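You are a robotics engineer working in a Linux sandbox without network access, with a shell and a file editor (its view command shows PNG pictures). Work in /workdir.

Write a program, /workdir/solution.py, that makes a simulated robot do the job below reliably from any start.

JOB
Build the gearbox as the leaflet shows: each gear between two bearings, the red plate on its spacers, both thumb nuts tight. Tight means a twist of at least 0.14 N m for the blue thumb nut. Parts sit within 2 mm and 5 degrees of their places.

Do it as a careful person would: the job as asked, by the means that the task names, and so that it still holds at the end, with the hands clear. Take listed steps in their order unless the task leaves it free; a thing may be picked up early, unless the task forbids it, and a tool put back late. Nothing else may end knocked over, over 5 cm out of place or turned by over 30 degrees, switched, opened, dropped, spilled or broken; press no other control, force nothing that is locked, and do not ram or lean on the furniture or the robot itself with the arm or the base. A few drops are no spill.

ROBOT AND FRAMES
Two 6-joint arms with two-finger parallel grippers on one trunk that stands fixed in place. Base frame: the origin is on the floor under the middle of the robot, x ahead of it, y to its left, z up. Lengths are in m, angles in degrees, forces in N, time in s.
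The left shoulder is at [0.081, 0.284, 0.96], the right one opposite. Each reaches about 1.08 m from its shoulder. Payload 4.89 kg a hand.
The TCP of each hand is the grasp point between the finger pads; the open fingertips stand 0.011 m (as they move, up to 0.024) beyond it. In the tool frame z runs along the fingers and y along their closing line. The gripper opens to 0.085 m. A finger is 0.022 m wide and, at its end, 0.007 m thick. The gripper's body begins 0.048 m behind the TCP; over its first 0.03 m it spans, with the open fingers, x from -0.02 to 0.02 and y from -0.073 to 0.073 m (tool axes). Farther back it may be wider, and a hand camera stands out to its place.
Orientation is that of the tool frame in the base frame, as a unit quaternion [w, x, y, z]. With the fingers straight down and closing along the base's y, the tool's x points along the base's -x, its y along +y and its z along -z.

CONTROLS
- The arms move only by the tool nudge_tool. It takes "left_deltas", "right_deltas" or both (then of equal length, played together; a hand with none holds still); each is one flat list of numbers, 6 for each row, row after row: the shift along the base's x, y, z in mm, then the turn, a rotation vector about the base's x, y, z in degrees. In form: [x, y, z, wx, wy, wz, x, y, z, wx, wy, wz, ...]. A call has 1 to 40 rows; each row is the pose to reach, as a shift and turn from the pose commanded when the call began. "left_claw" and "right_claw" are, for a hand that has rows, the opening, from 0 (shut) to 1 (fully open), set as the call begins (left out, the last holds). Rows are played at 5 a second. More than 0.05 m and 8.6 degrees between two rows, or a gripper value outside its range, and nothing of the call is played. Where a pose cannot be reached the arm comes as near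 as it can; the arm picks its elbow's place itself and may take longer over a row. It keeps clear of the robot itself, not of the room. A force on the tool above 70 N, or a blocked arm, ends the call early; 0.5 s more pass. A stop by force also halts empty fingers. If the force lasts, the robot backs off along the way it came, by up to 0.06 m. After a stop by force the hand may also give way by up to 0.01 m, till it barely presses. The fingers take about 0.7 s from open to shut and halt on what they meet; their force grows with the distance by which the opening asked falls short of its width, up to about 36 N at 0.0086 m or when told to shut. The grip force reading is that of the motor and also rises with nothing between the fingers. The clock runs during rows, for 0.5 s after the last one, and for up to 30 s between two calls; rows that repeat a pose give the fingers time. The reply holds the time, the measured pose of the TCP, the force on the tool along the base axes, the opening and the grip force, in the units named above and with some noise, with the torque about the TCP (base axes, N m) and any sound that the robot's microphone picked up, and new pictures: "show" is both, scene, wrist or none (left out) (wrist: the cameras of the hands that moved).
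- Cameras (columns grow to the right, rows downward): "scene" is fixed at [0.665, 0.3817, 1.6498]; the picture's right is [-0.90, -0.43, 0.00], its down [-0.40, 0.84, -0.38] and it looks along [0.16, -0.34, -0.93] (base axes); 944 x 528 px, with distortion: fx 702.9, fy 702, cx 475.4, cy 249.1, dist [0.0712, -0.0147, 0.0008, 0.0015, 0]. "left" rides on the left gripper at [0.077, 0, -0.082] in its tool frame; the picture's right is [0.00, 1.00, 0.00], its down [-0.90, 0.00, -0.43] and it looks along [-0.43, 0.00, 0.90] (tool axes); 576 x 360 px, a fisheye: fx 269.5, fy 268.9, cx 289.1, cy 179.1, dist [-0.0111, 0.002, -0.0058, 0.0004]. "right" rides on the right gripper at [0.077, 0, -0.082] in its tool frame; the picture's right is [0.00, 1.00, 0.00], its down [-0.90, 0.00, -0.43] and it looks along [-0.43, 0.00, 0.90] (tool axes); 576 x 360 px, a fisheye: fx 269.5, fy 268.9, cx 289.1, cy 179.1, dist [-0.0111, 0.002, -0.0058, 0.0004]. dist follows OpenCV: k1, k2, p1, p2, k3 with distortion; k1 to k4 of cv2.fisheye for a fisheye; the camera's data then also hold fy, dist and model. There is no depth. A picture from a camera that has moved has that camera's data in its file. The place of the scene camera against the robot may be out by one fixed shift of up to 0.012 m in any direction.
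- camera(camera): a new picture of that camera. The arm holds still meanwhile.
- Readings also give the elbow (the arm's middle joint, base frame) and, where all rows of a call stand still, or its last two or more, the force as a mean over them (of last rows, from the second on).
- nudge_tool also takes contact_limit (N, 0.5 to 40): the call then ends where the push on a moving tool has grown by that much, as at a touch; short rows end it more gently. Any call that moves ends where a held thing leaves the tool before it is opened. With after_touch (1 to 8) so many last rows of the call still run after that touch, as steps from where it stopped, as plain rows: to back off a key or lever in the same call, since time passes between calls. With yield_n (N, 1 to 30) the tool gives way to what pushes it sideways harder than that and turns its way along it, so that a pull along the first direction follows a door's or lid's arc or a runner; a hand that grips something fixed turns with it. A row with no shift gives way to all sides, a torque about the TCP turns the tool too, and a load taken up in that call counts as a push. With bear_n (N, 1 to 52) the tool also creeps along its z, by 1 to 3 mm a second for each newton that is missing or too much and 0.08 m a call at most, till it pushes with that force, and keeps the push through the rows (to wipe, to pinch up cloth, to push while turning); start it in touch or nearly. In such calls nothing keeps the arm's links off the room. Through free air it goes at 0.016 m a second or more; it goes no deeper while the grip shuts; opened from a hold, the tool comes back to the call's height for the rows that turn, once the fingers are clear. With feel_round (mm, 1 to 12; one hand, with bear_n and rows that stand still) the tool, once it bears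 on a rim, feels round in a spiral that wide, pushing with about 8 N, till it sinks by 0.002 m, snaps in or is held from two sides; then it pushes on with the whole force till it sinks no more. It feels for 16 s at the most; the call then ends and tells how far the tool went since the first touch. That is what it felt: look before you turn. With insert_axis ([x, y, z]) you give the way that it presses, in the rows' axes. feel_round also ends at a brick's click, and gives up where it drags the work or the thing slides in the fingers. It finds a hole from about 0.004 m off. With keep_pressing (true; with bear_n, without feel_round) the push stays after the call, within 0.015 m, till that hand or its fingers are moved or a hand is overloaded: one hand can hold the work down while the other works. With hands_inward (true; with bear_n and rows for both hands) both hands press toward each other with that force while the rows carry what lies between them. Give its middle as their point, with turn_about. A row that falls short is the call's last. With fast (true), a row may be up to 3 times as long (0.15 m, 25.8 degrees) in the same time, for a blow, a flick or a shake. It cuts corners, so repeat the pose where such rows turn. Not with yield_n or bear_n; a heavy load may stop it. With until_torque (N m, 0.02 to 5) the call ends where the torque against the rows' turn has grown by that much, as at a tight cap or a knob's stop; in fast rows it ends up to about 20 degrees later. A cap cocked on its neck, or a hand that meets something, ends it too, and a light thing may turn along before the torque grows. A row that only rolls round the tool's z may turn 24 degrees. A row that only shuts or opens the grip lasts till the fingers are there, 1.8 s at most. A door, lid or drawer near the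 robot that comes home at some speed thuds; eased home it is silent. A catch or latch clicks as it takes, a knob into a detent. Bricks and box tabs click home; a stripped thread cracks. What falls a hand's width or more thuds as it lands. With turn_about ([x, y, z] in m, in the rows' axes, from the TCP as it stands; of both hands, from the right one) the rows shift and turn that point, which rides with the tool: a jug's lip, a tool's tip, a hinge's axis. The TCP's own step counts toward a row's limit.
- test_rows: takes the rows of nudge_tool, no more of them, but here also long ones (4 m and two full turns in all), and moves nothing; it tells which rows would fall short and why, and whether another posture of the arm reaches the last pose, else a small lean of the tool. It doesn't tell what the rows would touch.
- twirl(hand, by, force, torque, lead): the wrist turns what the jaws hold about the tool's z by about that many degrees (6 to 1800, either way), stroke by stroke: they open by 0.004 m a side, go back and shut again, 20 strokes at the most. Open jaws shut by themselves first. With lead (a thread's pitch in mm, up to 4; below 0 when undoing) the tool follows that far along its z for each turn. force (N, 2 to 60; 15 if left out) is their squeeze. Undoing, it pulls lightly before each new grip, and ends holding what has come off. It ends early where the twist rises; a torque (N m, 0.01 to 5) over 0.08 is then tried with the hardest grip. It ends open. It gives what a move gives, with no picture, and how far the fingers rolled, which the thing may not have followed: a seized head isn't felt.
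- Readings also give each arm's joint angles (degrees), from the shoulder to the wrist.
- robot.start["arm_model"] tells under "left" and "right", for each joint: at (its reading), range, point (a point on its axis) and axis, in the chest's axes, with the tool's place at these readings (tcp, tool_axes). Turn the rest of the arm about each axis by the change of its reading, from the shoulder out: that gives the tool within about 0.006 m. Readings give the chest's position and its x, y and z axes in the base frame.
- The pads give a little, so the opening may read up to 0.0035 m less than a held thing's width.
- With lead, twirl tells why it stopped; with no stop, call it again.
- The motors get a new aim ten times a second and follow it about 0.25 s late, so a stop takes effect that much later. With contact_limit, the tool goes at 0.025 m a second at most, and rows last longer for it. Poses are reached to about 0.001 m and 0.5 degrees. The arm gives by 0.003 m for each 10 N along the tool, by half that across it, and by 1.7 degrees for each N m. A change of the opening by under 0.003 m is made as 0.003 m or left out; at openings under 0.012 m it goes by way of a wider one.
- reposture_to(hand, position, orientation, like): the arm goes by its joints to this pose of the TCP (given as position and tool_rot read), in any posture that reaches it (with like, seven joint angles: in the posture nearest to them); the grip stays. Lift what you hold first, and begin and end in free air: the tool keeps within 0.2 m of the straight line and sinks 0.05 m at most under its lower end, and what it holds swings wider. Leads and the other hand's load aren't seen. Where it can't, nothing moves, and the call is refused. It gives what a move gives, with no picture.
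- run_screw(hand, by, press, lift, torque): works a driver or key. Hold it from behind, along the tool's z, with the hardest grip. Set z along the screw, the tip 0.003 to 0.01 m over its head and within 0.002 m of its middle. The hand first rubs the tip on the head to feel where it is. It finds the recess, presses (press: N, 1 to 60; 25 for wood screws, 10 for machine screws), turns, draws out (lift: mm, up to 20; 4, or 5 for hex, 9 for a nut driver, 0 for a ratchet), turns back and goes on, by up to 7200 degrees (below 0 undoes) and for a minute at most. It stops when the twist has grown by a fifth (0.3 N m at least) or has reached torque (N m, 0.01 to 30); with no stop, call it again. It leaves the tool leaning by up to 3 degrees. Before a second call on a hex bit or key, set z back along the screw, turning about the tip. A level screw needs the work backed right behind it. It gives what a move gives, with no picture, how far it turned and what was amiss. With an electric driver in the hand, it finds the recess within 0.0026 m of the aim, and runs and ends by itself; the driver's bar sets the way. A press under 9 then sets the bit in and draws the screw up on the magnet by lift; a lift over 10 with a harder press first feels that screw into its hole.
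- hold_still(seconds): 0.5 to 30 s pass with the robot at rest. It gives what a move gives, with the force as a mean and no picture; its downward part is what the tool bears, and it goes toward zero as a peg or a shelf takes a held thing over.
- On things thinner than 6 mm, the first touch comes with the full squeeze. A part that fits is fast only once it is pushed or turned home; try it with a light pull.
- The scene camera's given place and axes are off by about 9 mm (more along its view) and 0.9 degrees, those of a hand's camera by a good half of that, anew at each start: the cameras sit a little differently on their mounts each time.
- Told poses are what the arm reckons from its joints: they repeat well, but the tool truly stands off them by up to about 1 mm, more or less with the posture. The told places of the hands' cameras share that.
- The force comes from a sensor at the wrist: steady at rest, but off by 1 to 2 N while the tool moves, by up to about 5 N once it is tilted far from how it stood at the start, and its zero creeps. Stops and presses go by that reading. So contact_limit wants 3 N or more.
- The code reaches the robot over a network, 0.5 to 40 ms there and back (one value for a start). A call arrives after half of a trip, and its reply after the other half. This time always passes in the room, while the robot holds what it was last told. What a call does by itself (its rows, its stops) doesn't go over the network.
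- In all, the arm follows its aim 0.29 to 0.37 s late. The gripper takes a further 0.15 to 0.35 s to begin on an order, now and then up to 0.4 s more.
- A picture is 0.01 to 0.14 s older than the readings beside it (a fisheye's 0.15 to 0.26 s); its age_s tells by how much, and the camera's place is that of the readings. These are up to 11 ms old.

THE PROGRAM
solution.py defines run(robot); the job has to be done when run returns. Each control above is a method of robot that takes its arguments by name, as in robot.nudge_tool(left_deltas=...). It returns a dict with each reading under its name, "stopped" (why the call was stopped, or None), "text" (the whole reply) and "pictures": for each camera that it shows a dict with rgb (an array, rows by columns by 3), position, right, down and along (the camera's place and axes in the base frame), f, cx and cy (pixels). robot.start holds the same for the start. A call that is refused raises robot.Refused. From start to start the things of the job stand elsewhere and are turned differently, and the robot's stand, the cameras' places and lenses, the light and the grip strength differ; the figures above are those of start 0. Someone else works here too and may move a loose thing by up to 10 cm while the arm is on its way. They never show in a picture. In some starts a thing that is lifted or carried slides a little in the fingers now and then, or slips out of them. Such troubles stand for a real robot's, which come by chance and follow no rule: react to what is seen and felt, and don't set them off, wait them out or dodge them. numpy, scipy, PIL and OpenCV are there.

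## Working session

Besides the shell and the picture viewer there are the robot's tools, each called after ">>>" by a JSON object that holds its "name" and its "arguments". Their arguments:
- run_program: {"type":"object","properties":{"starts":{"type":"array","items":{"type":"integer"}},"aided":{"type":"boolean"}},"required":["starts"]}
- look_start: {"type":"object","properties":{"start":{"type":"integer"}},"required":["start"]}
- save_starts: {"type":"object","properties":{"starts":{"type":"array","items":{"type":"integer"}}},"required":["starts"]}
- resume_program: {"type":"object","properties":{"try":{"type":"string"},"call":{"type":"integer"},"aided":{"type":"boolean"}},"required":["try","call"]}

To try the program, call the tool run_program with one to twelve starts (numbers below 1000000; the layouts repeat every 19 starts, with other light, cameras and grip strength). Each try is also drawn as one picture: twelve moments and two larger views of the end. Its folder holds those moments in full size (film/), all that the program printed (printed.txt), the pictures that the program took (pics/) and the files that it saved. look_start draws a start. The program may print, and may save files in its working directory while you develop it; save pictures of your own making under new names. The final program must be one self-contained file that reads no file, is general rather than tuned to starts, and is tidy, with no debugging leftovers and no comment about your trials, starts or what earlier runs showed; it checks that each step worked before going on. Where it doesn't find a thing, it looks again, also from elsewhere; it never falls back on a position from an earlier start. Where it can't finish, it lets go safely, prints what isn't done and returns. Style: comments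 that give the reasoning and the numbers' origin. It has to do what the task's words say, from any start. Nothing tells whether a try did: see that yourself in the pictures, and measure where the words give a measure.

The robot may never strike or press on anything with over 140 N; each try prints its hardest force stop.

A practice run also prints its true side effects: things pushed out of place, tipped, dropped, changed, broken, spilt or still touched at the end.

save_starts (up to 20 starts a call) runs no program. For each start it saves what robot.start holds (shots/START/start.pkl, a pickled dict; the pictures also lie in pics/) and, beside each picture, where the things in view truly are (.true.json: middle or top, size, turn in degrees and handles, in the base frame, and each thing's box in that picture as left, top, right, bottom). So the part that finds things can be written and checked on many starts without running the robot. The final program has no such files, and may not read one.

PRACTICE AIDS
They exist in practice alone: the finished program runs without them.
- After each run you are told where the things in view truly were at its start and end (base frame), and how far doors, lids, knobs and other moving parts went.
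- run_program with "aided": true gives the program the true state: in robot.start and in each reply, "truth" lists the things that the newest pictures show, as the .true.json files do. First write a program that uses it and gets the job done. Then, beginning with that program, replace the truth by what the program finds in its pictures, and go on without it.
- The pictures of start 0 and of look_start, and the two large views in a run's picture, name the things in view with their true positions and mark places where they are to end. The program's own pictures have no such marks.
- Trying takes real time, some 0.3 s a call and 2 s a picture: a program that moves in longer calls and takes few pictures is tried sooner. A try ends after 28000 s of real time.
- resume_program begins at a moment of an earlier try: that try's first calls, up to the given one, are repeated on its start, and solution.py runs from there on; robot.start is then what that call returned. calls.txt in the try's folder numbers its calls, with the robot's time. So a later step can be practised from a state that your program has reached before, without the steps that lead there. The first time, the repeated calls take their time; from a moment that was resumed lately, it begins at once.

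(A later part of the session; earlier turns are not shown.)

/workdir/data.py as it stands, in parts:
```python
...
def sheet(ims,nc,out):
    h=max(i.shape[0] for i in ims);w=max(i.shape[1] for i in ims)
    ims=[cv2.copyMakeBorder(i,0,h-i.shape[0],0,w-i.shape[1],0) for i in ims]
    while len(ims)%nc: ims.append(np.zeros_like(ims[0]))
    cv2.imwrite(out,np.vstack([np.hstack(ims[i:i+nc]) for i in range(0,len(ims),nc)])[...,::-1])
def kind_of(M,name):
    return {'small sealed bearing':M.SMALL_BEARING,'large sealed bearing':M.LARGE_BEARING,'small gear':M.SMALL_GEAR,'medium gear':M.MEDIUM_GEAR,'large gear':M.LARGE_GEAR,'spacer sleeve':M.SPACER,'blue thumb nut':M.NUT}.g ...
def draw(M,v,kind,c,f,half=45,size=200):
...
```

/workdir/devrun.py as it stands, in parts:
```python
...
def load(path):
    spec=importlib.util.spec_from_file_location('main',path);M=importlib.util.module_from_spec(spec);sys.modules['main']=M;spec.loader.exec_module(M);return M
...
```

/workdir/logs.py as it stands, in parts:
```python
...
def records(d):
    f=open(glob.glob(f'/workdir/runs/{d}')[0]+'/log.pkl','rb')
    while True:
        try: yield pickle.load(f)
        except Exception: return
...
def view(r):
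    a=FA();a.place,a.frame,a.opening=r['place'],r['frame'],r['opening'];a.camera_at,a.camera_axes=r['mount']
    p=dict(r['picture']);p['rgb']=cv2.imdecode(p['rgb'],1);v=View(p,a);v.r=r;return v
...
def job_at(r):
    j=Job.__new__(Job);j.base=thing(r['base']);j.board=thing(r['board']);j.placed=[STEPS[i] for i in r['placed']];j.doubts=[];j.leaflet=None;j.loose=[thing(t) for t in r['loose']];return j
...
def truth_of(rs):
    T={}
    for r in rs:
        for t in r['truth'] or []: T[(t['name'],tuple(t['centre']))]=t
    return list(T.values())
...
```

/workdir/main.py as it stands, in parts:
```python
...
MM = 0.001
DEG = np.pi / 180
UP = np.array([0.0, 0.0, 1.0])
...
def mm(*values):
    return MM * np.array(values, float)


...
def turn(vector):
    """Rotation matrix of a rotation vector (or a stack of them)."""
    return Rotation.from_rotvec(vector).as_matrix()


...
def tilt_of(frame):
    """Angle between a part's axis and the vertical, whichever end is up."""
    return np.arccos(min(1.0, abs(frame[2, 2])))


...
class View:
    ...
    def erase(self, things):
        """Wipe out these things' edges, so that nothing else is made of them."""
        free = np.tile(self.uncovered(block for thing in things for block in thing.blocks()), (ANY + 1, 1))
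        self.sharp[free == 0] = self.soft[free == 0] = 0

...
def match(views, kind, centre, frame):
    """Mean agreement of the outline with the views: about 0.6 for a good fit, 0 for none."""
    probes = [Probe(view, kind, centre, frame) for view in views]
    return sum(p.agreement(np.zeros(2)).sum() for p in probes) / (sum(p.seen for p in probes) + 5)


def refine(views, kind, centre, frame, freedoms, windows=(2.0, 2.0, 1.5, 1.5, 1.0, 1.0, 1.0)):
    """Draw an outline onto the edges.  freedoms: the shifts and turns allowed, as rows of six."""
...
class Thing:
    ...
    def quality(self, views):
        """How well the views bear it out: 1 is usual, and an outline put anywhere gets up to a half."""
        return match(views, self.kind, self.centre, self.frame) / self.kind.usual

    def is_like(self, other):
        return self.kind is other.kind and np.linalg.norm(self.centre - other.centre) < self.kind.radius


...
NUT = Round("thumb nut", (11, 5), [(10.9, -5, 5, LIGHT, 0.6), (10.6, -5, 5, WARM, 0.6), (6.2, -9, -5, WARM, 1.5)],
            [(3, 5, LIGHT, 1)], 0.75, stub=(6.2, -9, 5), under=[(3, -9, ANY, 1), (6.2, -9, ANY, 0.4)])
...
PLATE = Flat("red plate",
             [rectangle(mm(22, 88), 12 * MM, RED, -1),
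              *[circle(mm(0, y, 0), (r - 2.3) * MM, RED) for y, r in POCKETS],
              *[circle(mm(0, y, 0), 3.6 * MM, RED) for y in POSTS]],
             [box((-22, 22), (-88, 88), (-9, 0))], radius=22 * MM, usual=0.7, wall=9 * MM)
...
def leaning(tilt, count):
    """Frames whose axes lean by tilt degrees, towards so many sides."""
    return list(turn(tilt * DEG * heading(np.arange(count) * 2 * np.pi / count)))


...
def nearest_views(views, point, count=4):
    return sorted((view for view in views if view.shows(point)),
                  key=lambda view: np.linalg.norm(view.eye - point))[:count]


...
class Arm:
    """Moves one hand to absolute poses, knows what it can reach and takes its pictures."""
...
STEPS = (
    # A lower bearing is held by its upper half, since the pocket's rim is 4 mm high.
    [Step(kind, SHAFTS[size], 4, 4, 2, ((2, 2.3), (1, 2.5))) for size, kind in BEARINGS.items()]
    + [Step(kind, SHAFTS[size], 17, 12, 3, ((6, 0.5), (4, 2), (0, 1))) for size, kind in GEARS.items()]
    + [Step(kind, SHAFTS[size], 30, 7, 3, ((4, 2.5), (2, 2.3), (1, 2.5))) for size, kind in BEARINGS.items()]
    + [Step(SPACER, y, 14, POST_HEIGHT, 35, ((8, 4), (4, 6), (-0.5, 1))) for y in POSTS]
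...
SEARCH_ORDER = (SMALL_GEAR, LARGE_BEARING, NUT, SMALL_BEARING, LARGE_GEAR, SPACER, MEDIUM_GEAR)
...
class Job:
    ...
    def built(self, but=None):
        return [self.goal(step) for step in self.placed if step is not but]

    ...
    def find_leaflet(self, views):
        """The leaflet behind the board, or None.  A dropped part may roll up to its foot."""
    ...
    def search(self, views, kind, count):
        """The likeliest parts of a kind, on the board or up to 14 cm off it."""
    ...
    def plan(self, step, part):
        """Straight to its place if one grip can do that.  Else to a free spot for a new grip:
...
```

View /workdir/v/pics_a.png

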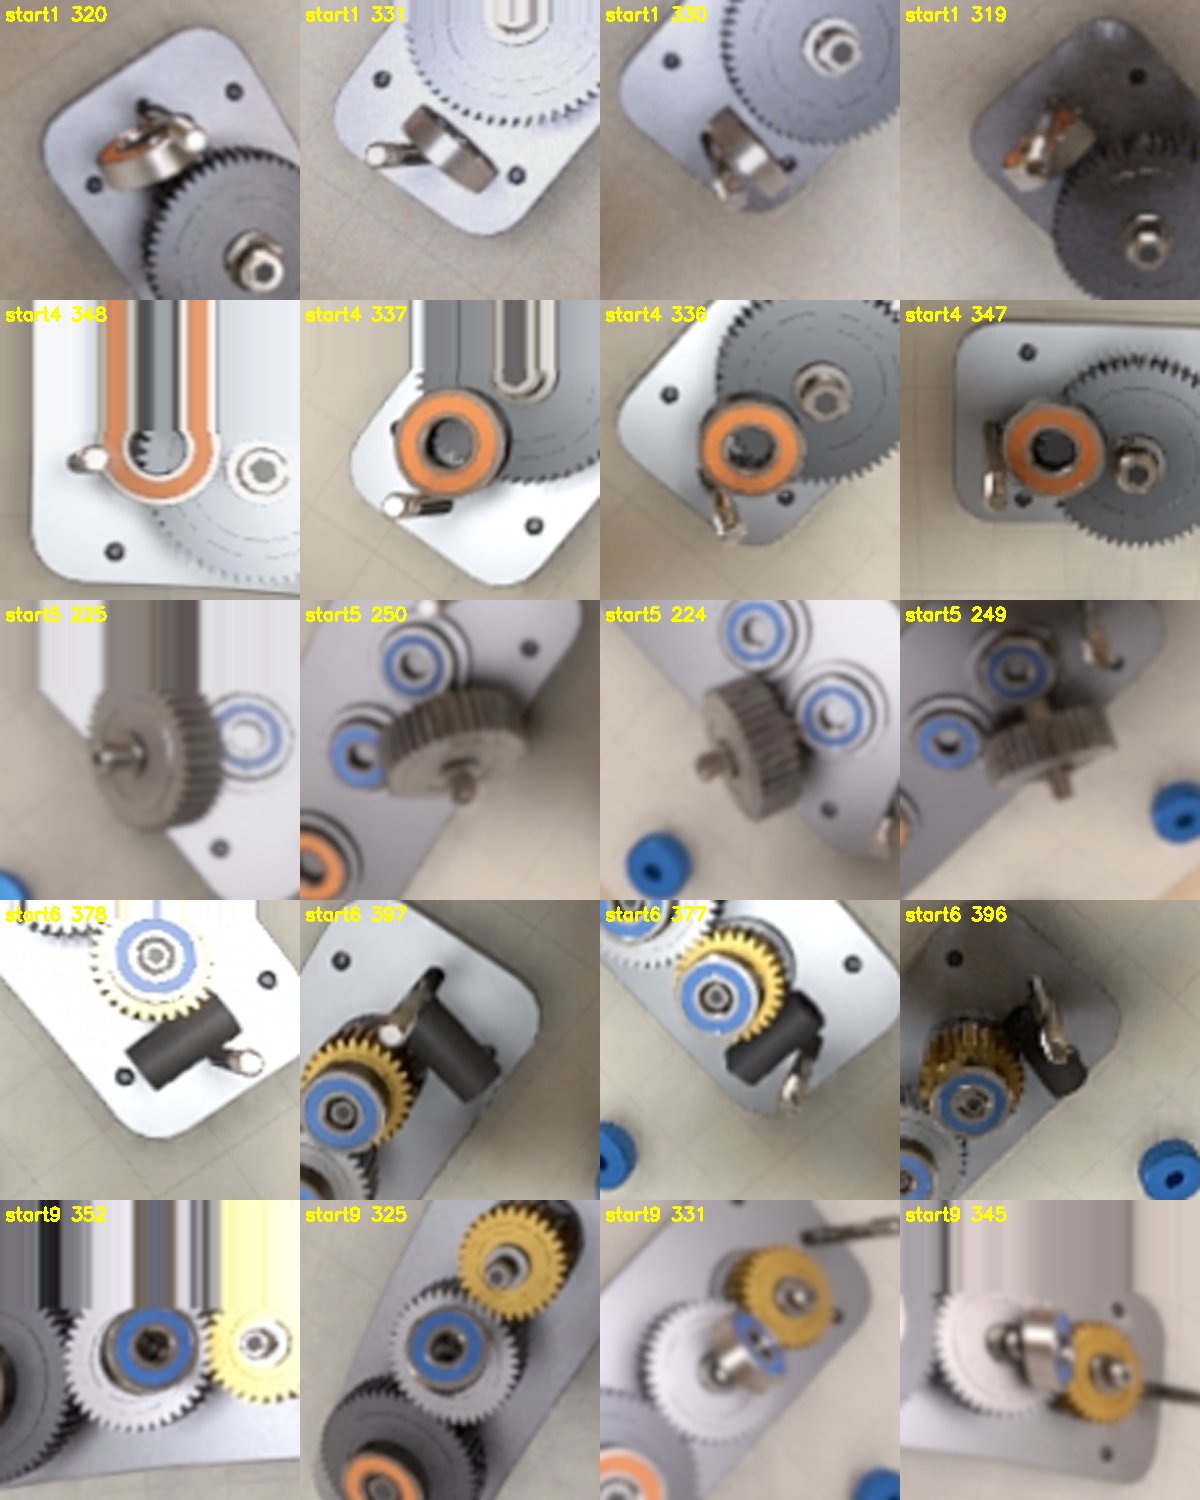

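View /workdir/v/pics.png

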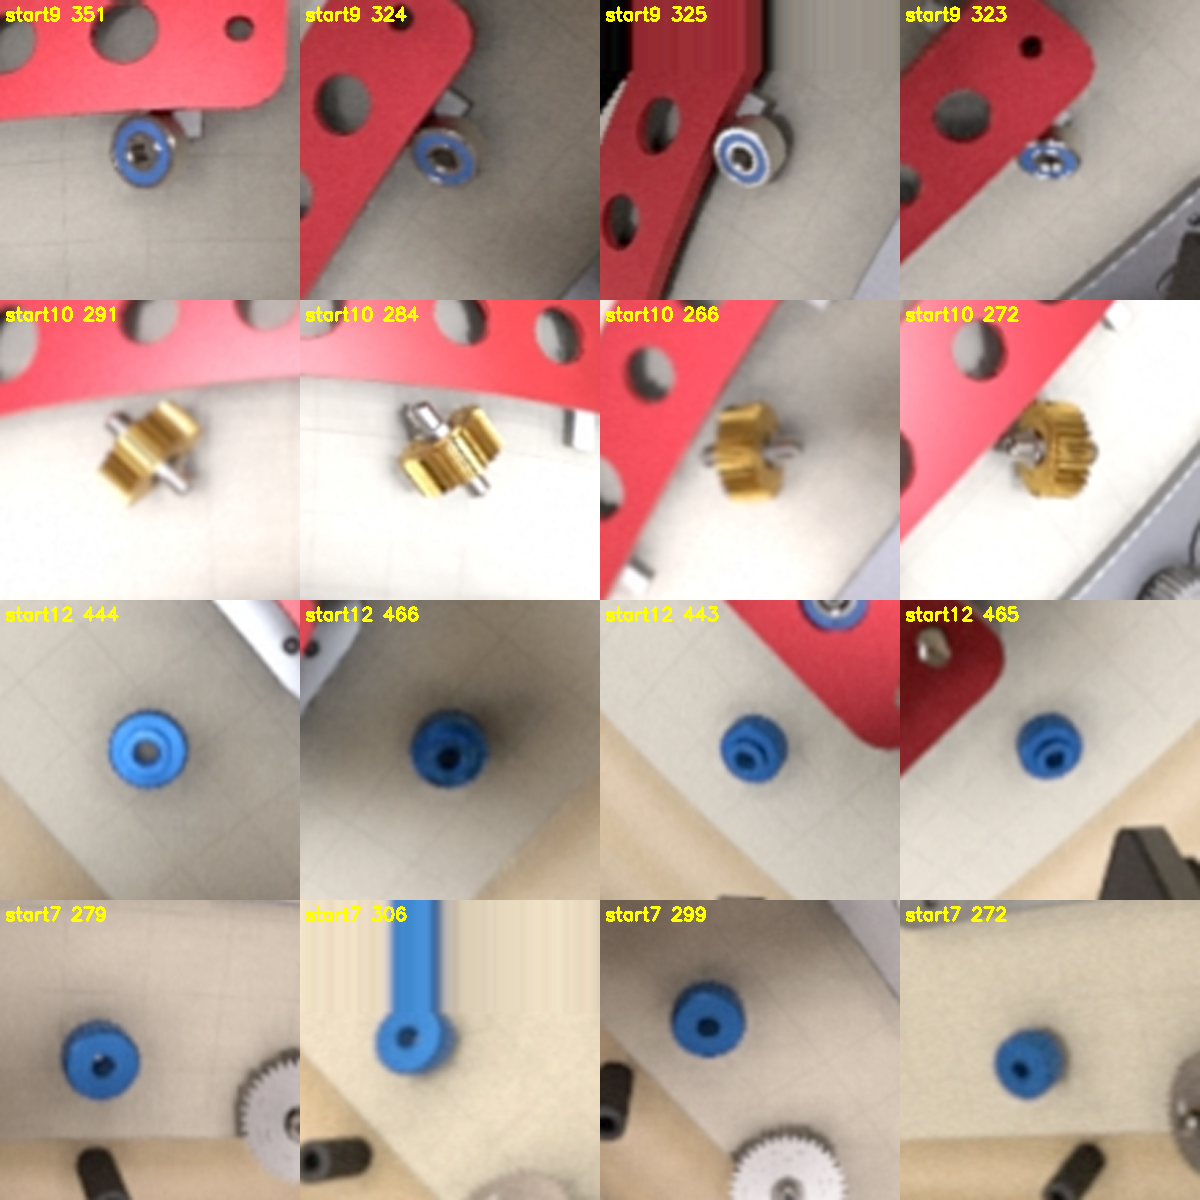

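```bash
cd /workdir && export OMP_NUM_THREADS=1 OPENBLAS_NUM_THREADS=1 && cat data.py | head -40; cat > mk_drops.py <<'E'
# collects, for every survey after the first, the truth of parts that lie differently than at the survey before
from logs import *
import sys,os
def kind_by(t):
    n=t['name']
    return PLATE if 'top plate' in n else kind_of(M,n)
for d in sorted(sum((glob.glob('runs/'+g) for g in sys.argv[1:]),[])):
    d=d[5:];rs=list(records(d));groups=[];cur=[]
    for r in rs+[dict(tag='')]:
        if r['tag']=='survey' and len(cur)<12: cur.append(r)
        else:
            if cur: groups.append(cur)
            cur=[r] if r['tag']=='survey' else []
    prev=truth_of(groups[0]);known=list(prev)
    for g in groups[1:]:
        T=truth_of(g);j=job_at(g[-1]);new=[]
        for t in T:
            k=kind_by(t)
            if not k or k is PLATE: continue
            c=np.array(t['centre'])
            if any(b.kind is k and np.linalg.norm(b.centre-c)<.004 for b in j.built()): continue
            if not any(u['name']==t['name'] and np.linalg.norm(c-u['centre'])<.002 for u in prev): new.append(t)
        prev=T
        if new:
            after=[r for r in rs if g[-1]['n']<r['n']<=g[-1]['n']+5 and r['tag']=='inspect']
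            pickle.dump(dict(d=d,survey=g,inspect=after,new=new,truth=T),open('drops/%s_%03d.pkl'%(d,g[0]['n']),'wb'))
E
mkdir -p drops; python3 mk_drops.py '013_*' '022_*' '024_*' '026_*'; ls drops | wc -l; du -sh drops
```

```text
import pickle,glob,numpy as np,cv2
def logfile(k):
    return [f for r in('008','009','010') for f in glob.glob(f'/workdir/runs/{r}_start{k}/log.pkl')][0]
def get(k): return pickle.load(open(logfile(k),'rb'))
class FA: pass
def views(k,M,mounts=None):
    """dataset as Views; mounts: {hand:(at,axes)}"""
    T,b,L=get(k);arms={};out=[]
    for r in L:
        h=r['hand'];p=r['picture']
        if h not in arms:
            a=arms[h]=FA();a.name=h
            u,_,vt=np.linalg.svd(r['frame'].T@np.array([p['right'],p['down'],p['along']]).T)
            a.camera_axes=u@vt;a.camera_at=r['frame'].T@(p['position']-r['place'])
            if mounts: a.camera_at,a.camera_axes=mounts[h]
        a=arms[h];a.place,a.frame,a.opening=r['place'],r['frame'],r['opening']
        v=M.View(p,a);v.tag=r['tag'];v.hand=h;out.append(v)
    return T,b,out,arms
def sheet(ims,nc,out):
    h=max(i.shape[0] for i in ims);w=max(i.shape[1] for i in ims)
    ims=[cv2.copyMakeBorder(i,0,h-i.shape[0],0,w-i.shape[1],0) for i in ims]
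    while len(ims)%nc: ims.append(np.zeros_like(ims[0]))
    cv2.imwrite(out,np.vstack([np.hstack(ims[i:i+nc]) for i in range(0,len(ims),nc)])[...,::-1])
def kind_of(M,name):
    return {'small sealed bearing':M.SMALL_BEARING,'large sealed bearing':M.LARGE_BEARING,'small gear':M.SMALL_GEAR,'medium gear':M.MEDIUM_GEAR,'large gear':M.LARGE_GEAR,'spacer sleeve':M.SPACER,'blue thumb nut':M.NUT}.get(name)
def draw(M,v,kind,c,f,half=45,size=200):
    p=M.Probe(v,kind,c,f);u=v.project(c)
    im=cv2.getRectSubPix(v.rgb,(2*half,2*half),(float(u[0]),float(u[1])));s=size/2/half
    im=np.uint8(255*(cv2.resize(im,(size,size),interpolation=cv2.INTER_CUBIC)/255.)**0.7)
    for q,a in zip(p.pixels,p.agreement(np.zeros(2))):
        x,y=(q-u+half)*s-0.5
        cv2.circle(im,(int(x*16),int(y*16)),14,(0,255,0) if a>0.25 else (255,0,0),-1,cv2.LINE_AA,4)
    return im
77
303M	drops
```

```bash
cd /workdir && export OMP_NUM_THREADS=1 OPENBLAS_NUM_THREADS=1 && cat > dropset.py <<'E'
from logs import *
import sys,time
class R: pass
rob=R();rob.start=pickle.load(open('/workdir/shots/1/start.pkl','rb'))
def kind_by(t): return PLATE if 'top plate' in t['name'] else kind_of(M,t['name'])
def tc(t):
    k=kind_by(t);return np.array(t['centre'])+(mm(0,0,2)*np.cos(t['tilt']*DEG) if k is NUT else mm(0,0,4.5) if k is PLATE else 0)
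def cases(pats):
    for f in sorted(sum((glob.glob('/workdir/drops/'+p+'.pkl') for p in pats),[])):
        D=pickle.load(open(f,'rb'));j=job_at(D['survey'][-1]);j.arms=[Arm(rob,'right'),Arm(rob,'left')]
        for t in D['new']:
            k=kind_by(t);others=[]
            for u in D['truth']:
                ku=kind_by(u)
                if ku and u is not t and not(u['name']==t['name'] and u['centre']==t['centre']):
                    th=Thing(ku,tc(u),turn(UP*(u['yaw']+90)*DEG))
                    if not any(b.kind is ku and np.linalg.norm(b.centre-th.centre)<.004 for b in j.built()) and not any(th.is_like(o) for o in others): others.append(th)
            yield f.split('/')[-1][:-4],D,j,t,k,others
def short(k): return ''.join(w[0] for w in k.name.split())
E
cat > t_drops.py <<'E'
from dropset import *
out={}
for name,D,j,t,k,others in cases(sys.argv[1:] or ['*']):
    t0=time.time();V=[view(r) for r in D['survey']]
    j.leaflet=j.find_leaflet(V)
    for v in V: v.erase([*j.built(),*[o for o in others if o.kind is PLATE or SEARCH_ORDER.index(o.kind)<SEARCH_ORDER.index(k)]])
    Q=[];ol=M.locate
    def loc(*a):
        p,q=ol(*a);Q.append((p,q));return p,q
    M.locate=loc;count=sum(s.kind is k and s not in j.placed for s in STEPS);F=j.search(V,k,count);M.locate=ol
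    c=tc(t);rel=(c-j.base.centre)@j.base.frame/MM
    near=[(p,q) for p,q in Q if np.linalg.norm(p.centre-c)<.012];false=max([q for p,q in Q if not any(np.linalg.norm(p.centre-o)<.012 for o in [c]+[o.centre for o in others if o.kind is k])],default=0)
    line='%-16s %-3s %-16s tilt %3d %s'%(name,short(k),np.round(rel).astype(int),t['tilt'],'BASE' if abs(rel[0])<45 and abs(rel[1])<100 else '    ')
    if near:
        p,q=max(near,key=lambda a:a[1]);ti=tilt_of(p.frame)/DEG if k.either_way else np.arccos(p.frame[2,2])/DEG;tt=min(t['tilt'],180-t['tilt']) if k.either_way else t['tilt']
        line+=' q %.2f err %.1f dtilt %3d %s false %.2f'%(q,np.linalg.norm(p.centre-c)/MM,ti-tt,'listed' if p in F else 'LOST  ',false)
        j.loose=others+[p];st=[s for s in STEPS if s.kind is k and s not in j.placed][0];pl=j.plan(st,p)
        line+=' plan '+('%.1f %s'%(pl.cost,pl.final) if pl else 'NONE');out[name,t['name']]=(p.centre,p.frame)
    else: line+=' MISSED false %.2f'%false
    print(line,'%.0fs'%(time.time()-t0),flush=True)
pickle.dump(out,open('drops_found.pkl','wb'))
E
python3 t_drops.py > drops_a.txt 2>&1 &
sleep 575; cat drops_a.txt
```

```text
013_start10_067  sb  [  5 230  -4]    tilt   0      q 0.97 err 1.4 dtilt   0 listed false 0.44 plan 1.3 True 2s
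013_start10_117  sg  [ 32 161   8]    tilt   0      q 0.93 err 1.7 dtilt   0 listed false 0.39 plan 1.5 True 3s
013_start3_073   mg  [ 11 120   7]    tilt  34      q 0.62 err 2.0 dtilt  -1 listed false 0.52 plan 5.8 True 13s
013_start4_053   sb  [-37 110  -3]    tilt   0      q 1.05 err 1.8 dtilt   0 listed false 0.41 plan 1.1 True 2s
013_start5_130   sb  [ 13 203  -4]    tilt   0      q 1.02 err 1.0 dtilt   0 listed false 0.29 plan 1.5 True 2s
013_start7_189   s   [-139  138    6] tilt   0      q 0.95 err 1.3 dtilt   0 listed false 0.50 plan 3.5 True 2s
022_start0_066   sb  [-159  231   -4] tilt   0      q 0.87 err 0.7 dtilt   0 listed false 0.28 plan 1.3 True 2s
022_start12_066  sb  [-129  126   -4] tilt   0      q 1.05 err 0.4 dtilt   0 listed false 0.33 plan 1.0 True 2s
022_start6_070   sb  [ 8 13  4]       tilt   0 BASE MISSED false 0.33 3s
022_start6_070   sb  [10 46  4]       tilt   0 BASE q 0.95 err 0.3 dtilt   0 listed false 0.33 plan 1.4 True 3s
022_start6_070   lb  [  4 -33   4]    tilt   0 BASE MISSED false 0.34 2s
022_start6_091   sb  [ 3 46  4]       tilt   0 BASE q 0.92 err 0.3 dtilt   0 listed false 0.38 plan 1.4 True 2s
022_start8_054   sb  [-168  183   -4] tilt   0      q 0.81 err 1.5 dtilt   0 listed false 0.33 plan 1.3 True 3s
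022_start8_228   tn  [-133  117    1] tilt   0      q 0.98 err 1.9 dtilt   0 listed false 0.37 plan 0.8 True 6s
022_start9_098   lg  [  28 -221    8] tilt  26      q 0.96 err 0.8 dtilt   0 listed false 0.23 plan 0.3 True 4s
024_start19_059  sb  [-33 211  -5]    tilt   0      q 1.04 err 1.3 dtilt   0 listed false 0.38 plan 1.3 True 2s
024_start19_124  sg  [ 99 148   4]    tilt  46      q 0.63 err 1.8 dtilt   2 listed false 0.38 plan 11.3 True 10s
024_start20_087  mg  [144 200  -1]    tilt  35      q 0.62 err 0.9 dtilt  -2 listed false 0.59 plan 3.6 True 12s
024_start21_195  s   [-147 -198    6] tilt   0      q 1.11 err 0.4 dtilt   0 listed false 0.47 plan 3.5 True 2s
024_start22_151  sb  [-61 145  -4]    tilt   0      q 1.02 err 1.0 dtilt   0 listed false 0.42 plan 1.5 True 2s
024_start25_101  sg  [-64 119   8]    tilt   0      q 1.03 err 0.4 dtilt   0 listed false 0.38 plan 1.2 True 2s
024_start26_212  s   [-138  139    6] tilt   0      q 0.84 err 0.5 dtilt   0 listed false 0.48 plan 3.5 True 2s
024_start27_055  sb  [-160  183   -4] tilt   0      q 0.85 err 2.5 dtilt   0 listed false 0.37 plan 1.3 True 3s
024_start28_058  sb  [-21  40   7]    tilt  15 BASE q 0.96 err 1.0 dtilt   1 listed false 0.27 plan 1.2 True 2s
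024_start28_150  lb  [ -33 -147   -4] tilt   0      q 1.03 err 1.2 dtilt   0 listed false 0.47 plan 0.2 True 2s
024_start6_069   sb  [-76 197  -4]    tilt   0      q 0.94 err 1.0 dtilt   0 listed false 0.36 plan 1.0 True 3s
024_start6_160   sb  [-30  87   2]    tilt  41 BASE q 0.79 err 1.2 dtilt   0 listed false 0.45 plan 3.4 True 3s
026_start10_059  sb  [-96 142  -4]    tilt   0      q 0.98 err 1.1 dtilt   0 listed false 0.19 plan 0.9 True 2s
026_start10_086  sb  [-19  94   1]    tilt  33 BASE q 0.89 err 1.4 dtilt   0 listed false 0.37 plan 2.7 True 2s
026_start10_152  sg  [-13 160   6]    tilt  90      q 0.69 err 1.0 dtilt   0 listed false 0.33 plan 9.3 True 11s
026_start10_180  sg  [-23 141   5]    tilt  46      q 0.78 err 0.6 dtilt   0 listed false 0.38 plan 3.5 True 3s
026_start10_208  sg  [-83  12   6]    tilt  90      q 0.54 err 0.9 dtilt   0 listed false 0.36 plan 12.4 True 11s
026_start11_071  sb  [-2 44  8]       tilt  21 BASE MISSED false 0.35 2s
026_start11_111  sg  [ 39 199   9]    tilt   0      q 1.01 err 0.4 dtilt   0 listed false 0.25 plan 2.3 True 2s
026_start12_075  sb  [-18  86   4]    tilt   0 BASE q 0.86 err 0.8 dtilt   0 listed false 0.44 plan 1.3 True 3s
026_start12_208  sb  [-15 136  -4]    tilt   0      q 0.84 err 1.2 dtilt   0 listed false 0.26 plan 0.8 True 3s
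026_start12_253  s   [ -78 -234    6] tilt   0      q 1.04 err 1.0 dtilt   0 listed false 0.54 plan 3.2 True 2s
026_start12_348  tn  [74 63 -3]       tilt 180      q 0.88 err 1.3 dtilt   0 listed false 0.34 plan NONE 5s
026_start1_114   mg  [63 20  7]       tilt 146      q 0.62 err 1.5 dtilt   2 listed false 0.57 plan 1.2 True 15s
026_start1_168   lg  [ 91 -45   8]    tilt 154      q 0.77 err 2.2 dtilt   0 listed false 0.19 plan 4.3 True 4s
026_start1_168   tn  [ 81 -25   1]    tilt   0      q 0.56 err 2.7 dtilt  58 listed false 0.45 plan NONE 17s
026_start1_208   lb  [ -28 -191   -4] tilt   0      q 0.98 err 0.6 dtilt   0 listed false 0.45 plan 0.2 True 2s
026_start1_236   lb  [  7 -69  14]    tilt  90 BASE q 0.48 err 1.1 dtilt   0 LOST   false 0.32 plan 6.6 True 9s
026_start2_070   sb  [ 11 222  -4]    tilt   0      q 0.94 err 0.5 dtilt   0 listed false 0.32 plan 1.3 True 2s
026_start2_166   sb  [-106  153   -4] tilt   0      q 0.91 err 1.0 dtilt   0 listed false 0.47 plan 1.5 True 2s
026_start2_289   tn  [62 13  1]       tilt   0      q 1.03 err 0.5 dtilt   0 listed false 0.42 plan 2.4 True 6s
026_start3_085   sb  [-29 112  -4]    tilt   0      q 0.94 err 1.4 dtilt   0 listed false 0.45 plan 1.4 True 2s
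026_start3_138   sg  [ 15 100   8]    tilt   0 BASE q 0.97 err 1.6 dtilt   0 listed false 0.20 plan 1.6 True 2s
026_start3_188   lb  [  14 -159   -4] tilt   0      q 1.07 err 1.1 dtilt   0 listed false 0.23 plan 0.2 True 2s
026_start3_243   sb  [-63  49  -4]    tilt   0      q 0.93 err 1.1 dtilt   0 listed false 0.47 plan 1.2 True 2s
026_start4_097   mg  [35 95 10]       tilt  49 BASE MISSED false 0.77 12s
026_start4_191   lg  [  80 -105    9] tilt 154      q 1.02 err 1.2 dtilt   0 listed false 0.33 plan 4.0 True 4s
026_start4_232   lb  [ -4 -61  24]    tilt  13 BASE MISSED false 0.47 10s
026_start5_071   sb  [-101  210   -4] tilt   0      q 0.94 err 0.6 dtilt   0 listed false 0.36 plan 0.9 True 2s
026_start5_110   mg  [21 36 17]       tilt  49 BASE MISSED false 0.70 14s
026_start6_072   sb  [-36  85   1]    tilt  32 BASE q 0.94 err 1.1 dtilt   0 listed false 0.41 plan 1.3 True 4s
026_start6_192   sb  [ 0 12 33]       tilt  30 BASE MISSED false 0.40 10s
026_start6_220   sb  [-37 222  -4]    tilt   0      q 0.84 err 0.6 dtilt   0 listed false 0.34 plan 0.3 False 11s
026_start6_272   sb  [-75 129  -4]    tilt   0      q 1.01 err 0.2 dtilt   0 listed false 0.50 plan 1.2 True 2s
026_start6_333   s   [ -50 -116    6] tilt   0      q 0.98 err 0.5 dtilt   0 listed false 0.43 plan 3.2 True 2s
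026_start6_369   s   [ 6 67  7]       tilt  91 BASE MISSED false 0.51 6s
026_start6_395   s   [13 64  7]       tilt  90 BASE MISSED false 0.66 6s
026_start7_047   lb  [-13 -58   6]    tilt  11 BASE q 0.89 err 1.3 dtilt -11 listed false 0.28 plan 1.1 True 3s
026_start7_072   lb  [-25 -80   4]    tilt   0 BASE q 0.92 err 1.1 dtilt   0 listed false 0.39 plan 1.0 True 2s
026_start7_111   sb  [-55  89  -4]    tilt   0      q 0.98 err 0.7 dtilt   0 listed false 0.30 plan 1.0 True 2s
026_start7_164   mg  [69 19  7]       tilt 146      q 0.46 err 9.1 dtilt -34 LOST   false 0.61 plan 2.5 True 14s
026_start7_164   tn  [91 42  1]       tilt   0      q 0.70 err 0.5 dtilt   0 listed false 0.53 plan 3.9 True 18s
026_start7_252   mg  [100  26   7]    tilt  34      q 0.65 err 1.3 dtilt   0 listed false 0.72 plan 0.6 True 14s
026_start7_252   tn  [104  56   3]    tilt  90      q 0.65 err 1.6 dtilt   0 listed false 0.52 plan NONE 19s
026_start8_047   lb  [   9 -156   -4] tilt   0      q 1.06 err 1.1 dtilt   0 listed false 0.47 plan 1.0 True 2s
026_start8_099   sb  [-14 102  -4]    tilt   0      q 1.03 err 1.1 dtilt   0 listed false 0.46 plan 4.5 True 2s
026_start8_140   mg  [28 93  8]       tilt   0 BASE q 0.92 err 0.8 dtilt   0 listed false 0.51 plan 0.5 True 3s
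026_start8_181   sg  [ 16 178   6]    tilt  90      q 0.72 err 1.3 dtilt   0 listed false 0.45 plan 6.6 True 11s
026_start8_310   s   [-69 -87  -2]    tilt  90      q 1.05 err 1.0 dtilt   0 listed false 0.53 plan 14.1 True 8s
026_start8_436   tn  [60 12  1]       tilt   0      q 1.06 err 1.5 dtilt   0 listed false 0.36 plan 0.9 True 5s
026_start9_088   sg  [ 11 175   5]    tilt  46      q 0.89 err 1.5 dtilt   0 listed false 0.33 plan 1.9 True 3s
026_start9_116   sg  [ 24 127   6]    tilt  90      q 0.64 err 1.1 dtilt   0 listed false 0.41 plan 11.9 True 11s
026_start9_186   sb  [-52 114  -4]    tilt   0      q 1.03 err 0.5 dtilt   0 listed false 0.29 plan 1.2 True 2s
026_start9_213   sb  [-1 20 33]       tilt  43 BASE MISSED false 0.41 8s
026_start9_245   sb  [-135  139   -4] tilt   0      q 1.00 err 0.8 dtilt   0 listed false 0.53 plan 0.0 False 8s
026_start9_296   sb  [-75 180  -4]    tilt   0      q 1.01 err 0.6 dtilt   0 listed false 0.44 plan 0.0 False 8s
026_start9_323   sb  [-87  52   1]    tilt 150      q 0.75 err 0.5 dtilt  -2 listed false 0.46 plan NONE 10s
```

```bash
cd /workdir && export OMP_NUM_THREADS=1 OPENBLAS_NUM_THREADS=1
cat > mk_true.py <<'E'
# true poses (azimuth fitted) of tilted things
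from dropset import *
import os
out=pickle.load(open('drops_true.pkl','rb')) if os.path.exists('drops_true.pkl') else {}
ims=[]
for name,D,j,t,k,others in cases(sys.argv[1:] or ['*']):
    key=(name,t['name'],tuple(t['centre']));c=tc(t)
    if key in out: continue
    rs=sorted(D['survey'],key=lambda r:np.linalg.norm(r['place']+r['frame']@r['mount'][0]-c))[:6]
    V=nearest_views([view(r) for r in rs],c)
    tilt=t['tilt'] if not k.either_way else min(t['tilt'],abs(180-t['tilt']))
    best=(-9,)
    for f in leaning(tilt,36 if 3<tilt<177 else 1):
        cc,ff=refine(V,k,c,f,FREE[:3],(1.5,1,1))
        s=match(V,k,cc,ff)-np.linalg.norm(cc-c)/MM*.02
        if s>best[0]: best=(s,cc,ff)
    cc,ff=refine(V,k,best[1],best[2],LEVEL if 3<tilt<177 else FREE[:3],(1.5,1,1))
    out[key]=(cc,ff)
    if tilt>5:
        print(name,short(k),tilt,'q %.2f'%Thing(k,cc,ff).quality(V),np.round((cc-c)/MM,1))
        if 'gear' in k.name or k is NUT:
            for v in V: ims.append(draw(M,v,k,cc,ff,40,180))
            cv2.putText(ims[-4],name[4:],(2,14),0,.5,(255,255,0),1)
pickle.dump(out,open('drops_true.pkl','wb'));sheet(ims,8,'v/pics.png')
E
python3 mk_true.py
```

```text
013_start3_073 mg 34 q 0.63 [ 0.4 -1.2  1.1]
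022_start9_098 lg 26 q 0.96 [ 0.1  0.5 -0.5]
024_start19_124 sg 46 q 0.63 [ 1.5 -1.   0.5]
024_start20_087 mg 35 q 0.63 [-0.2 -0.9  0.7]
024_start28_058 sb 15 q 0.97 [-0.4  0.4 -0.9]
024_start6_160 sb 41 q 0.82 [ 0.2 -0.7  0.2]
026_start10_086 sb 33 q 0.89 [ 0.7 -1.1 -0.4]
026_start10_152 sg 90 q 0.69 [ 0.2  0.4 -0.9]
026_start10_180 sg 46 q 0.78 [ 0.5 -0.1  0. ]
026_start10_208 sg 90 q 0.59 [ 0.8 -0.5 -0.1]
026_start11_071 sb 21 q 0.90 [-1.   0.1  0.1]
026_start12_348 tn 180 q 0.88 [ 1.1 -0.2 -0.7]
026_start1_114 mg 34 q 0.61 [0.5 0.7 0.7]
026_start1_168 lg 26 q 0.85 [ 1.7  0.5 -1.3]
026_start1_236 lb 90 q 0.52 [0.9 0.  0.7]
026_start4_097 mg 49 q 0.71 [-0.7  1.  -0.9]
026_start4_191 lg 26 q 1.02 [-0.9  0.6 -0.5]
026_start4_232 lb 13 q 1.01 [-0.4  1.7 -1.3]
026_start5_110 mg 49 q 0.33 [0.3 0.8 1.6]
026_start6_072 sb 32 q 0.93 [ 0.2  0.1 -1. ]
026_start6_192 sb 30 q 0.88 [ 0.3  0.6 -0.1]
026_start6_369 s 89 q 0.65 [-0.2 -0.1  0.6]
026_start6_395 s 90 q 0.54 [-0.2 -0.1 -0.2]
026_start7_047 lb 11 q 0.94 [-0.1 -0.4 -0.6]
026_start7_164 mg 34 q 0.68 [-0.2 -0.7  0.7]
026_start7_252 mg 34 q 0.68 [-0.9  0.6  0.5]
026_start7_252 tn 90 q 0.67 [-1.   0.3  1.4]
026_start8_181 sg 90 q 0.71 [-0.5  0.5 -1.1]
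026_start8_310 s 90 q 1.05 [-0.3  1.  -0.1]
026_start9_088 sg 46 q 0.89 [-0.4 -0.9  1.1]
026_start9_116 sg 90 q 0.64 [ 0.1 -0.5  0.8]
026_start9_213 sb 43 q 0.78 [ 0.3 -0.4 -0. ]
026_start9_323 sb 30 q 0.94 [ 0.1 -0.2  0.3]
```

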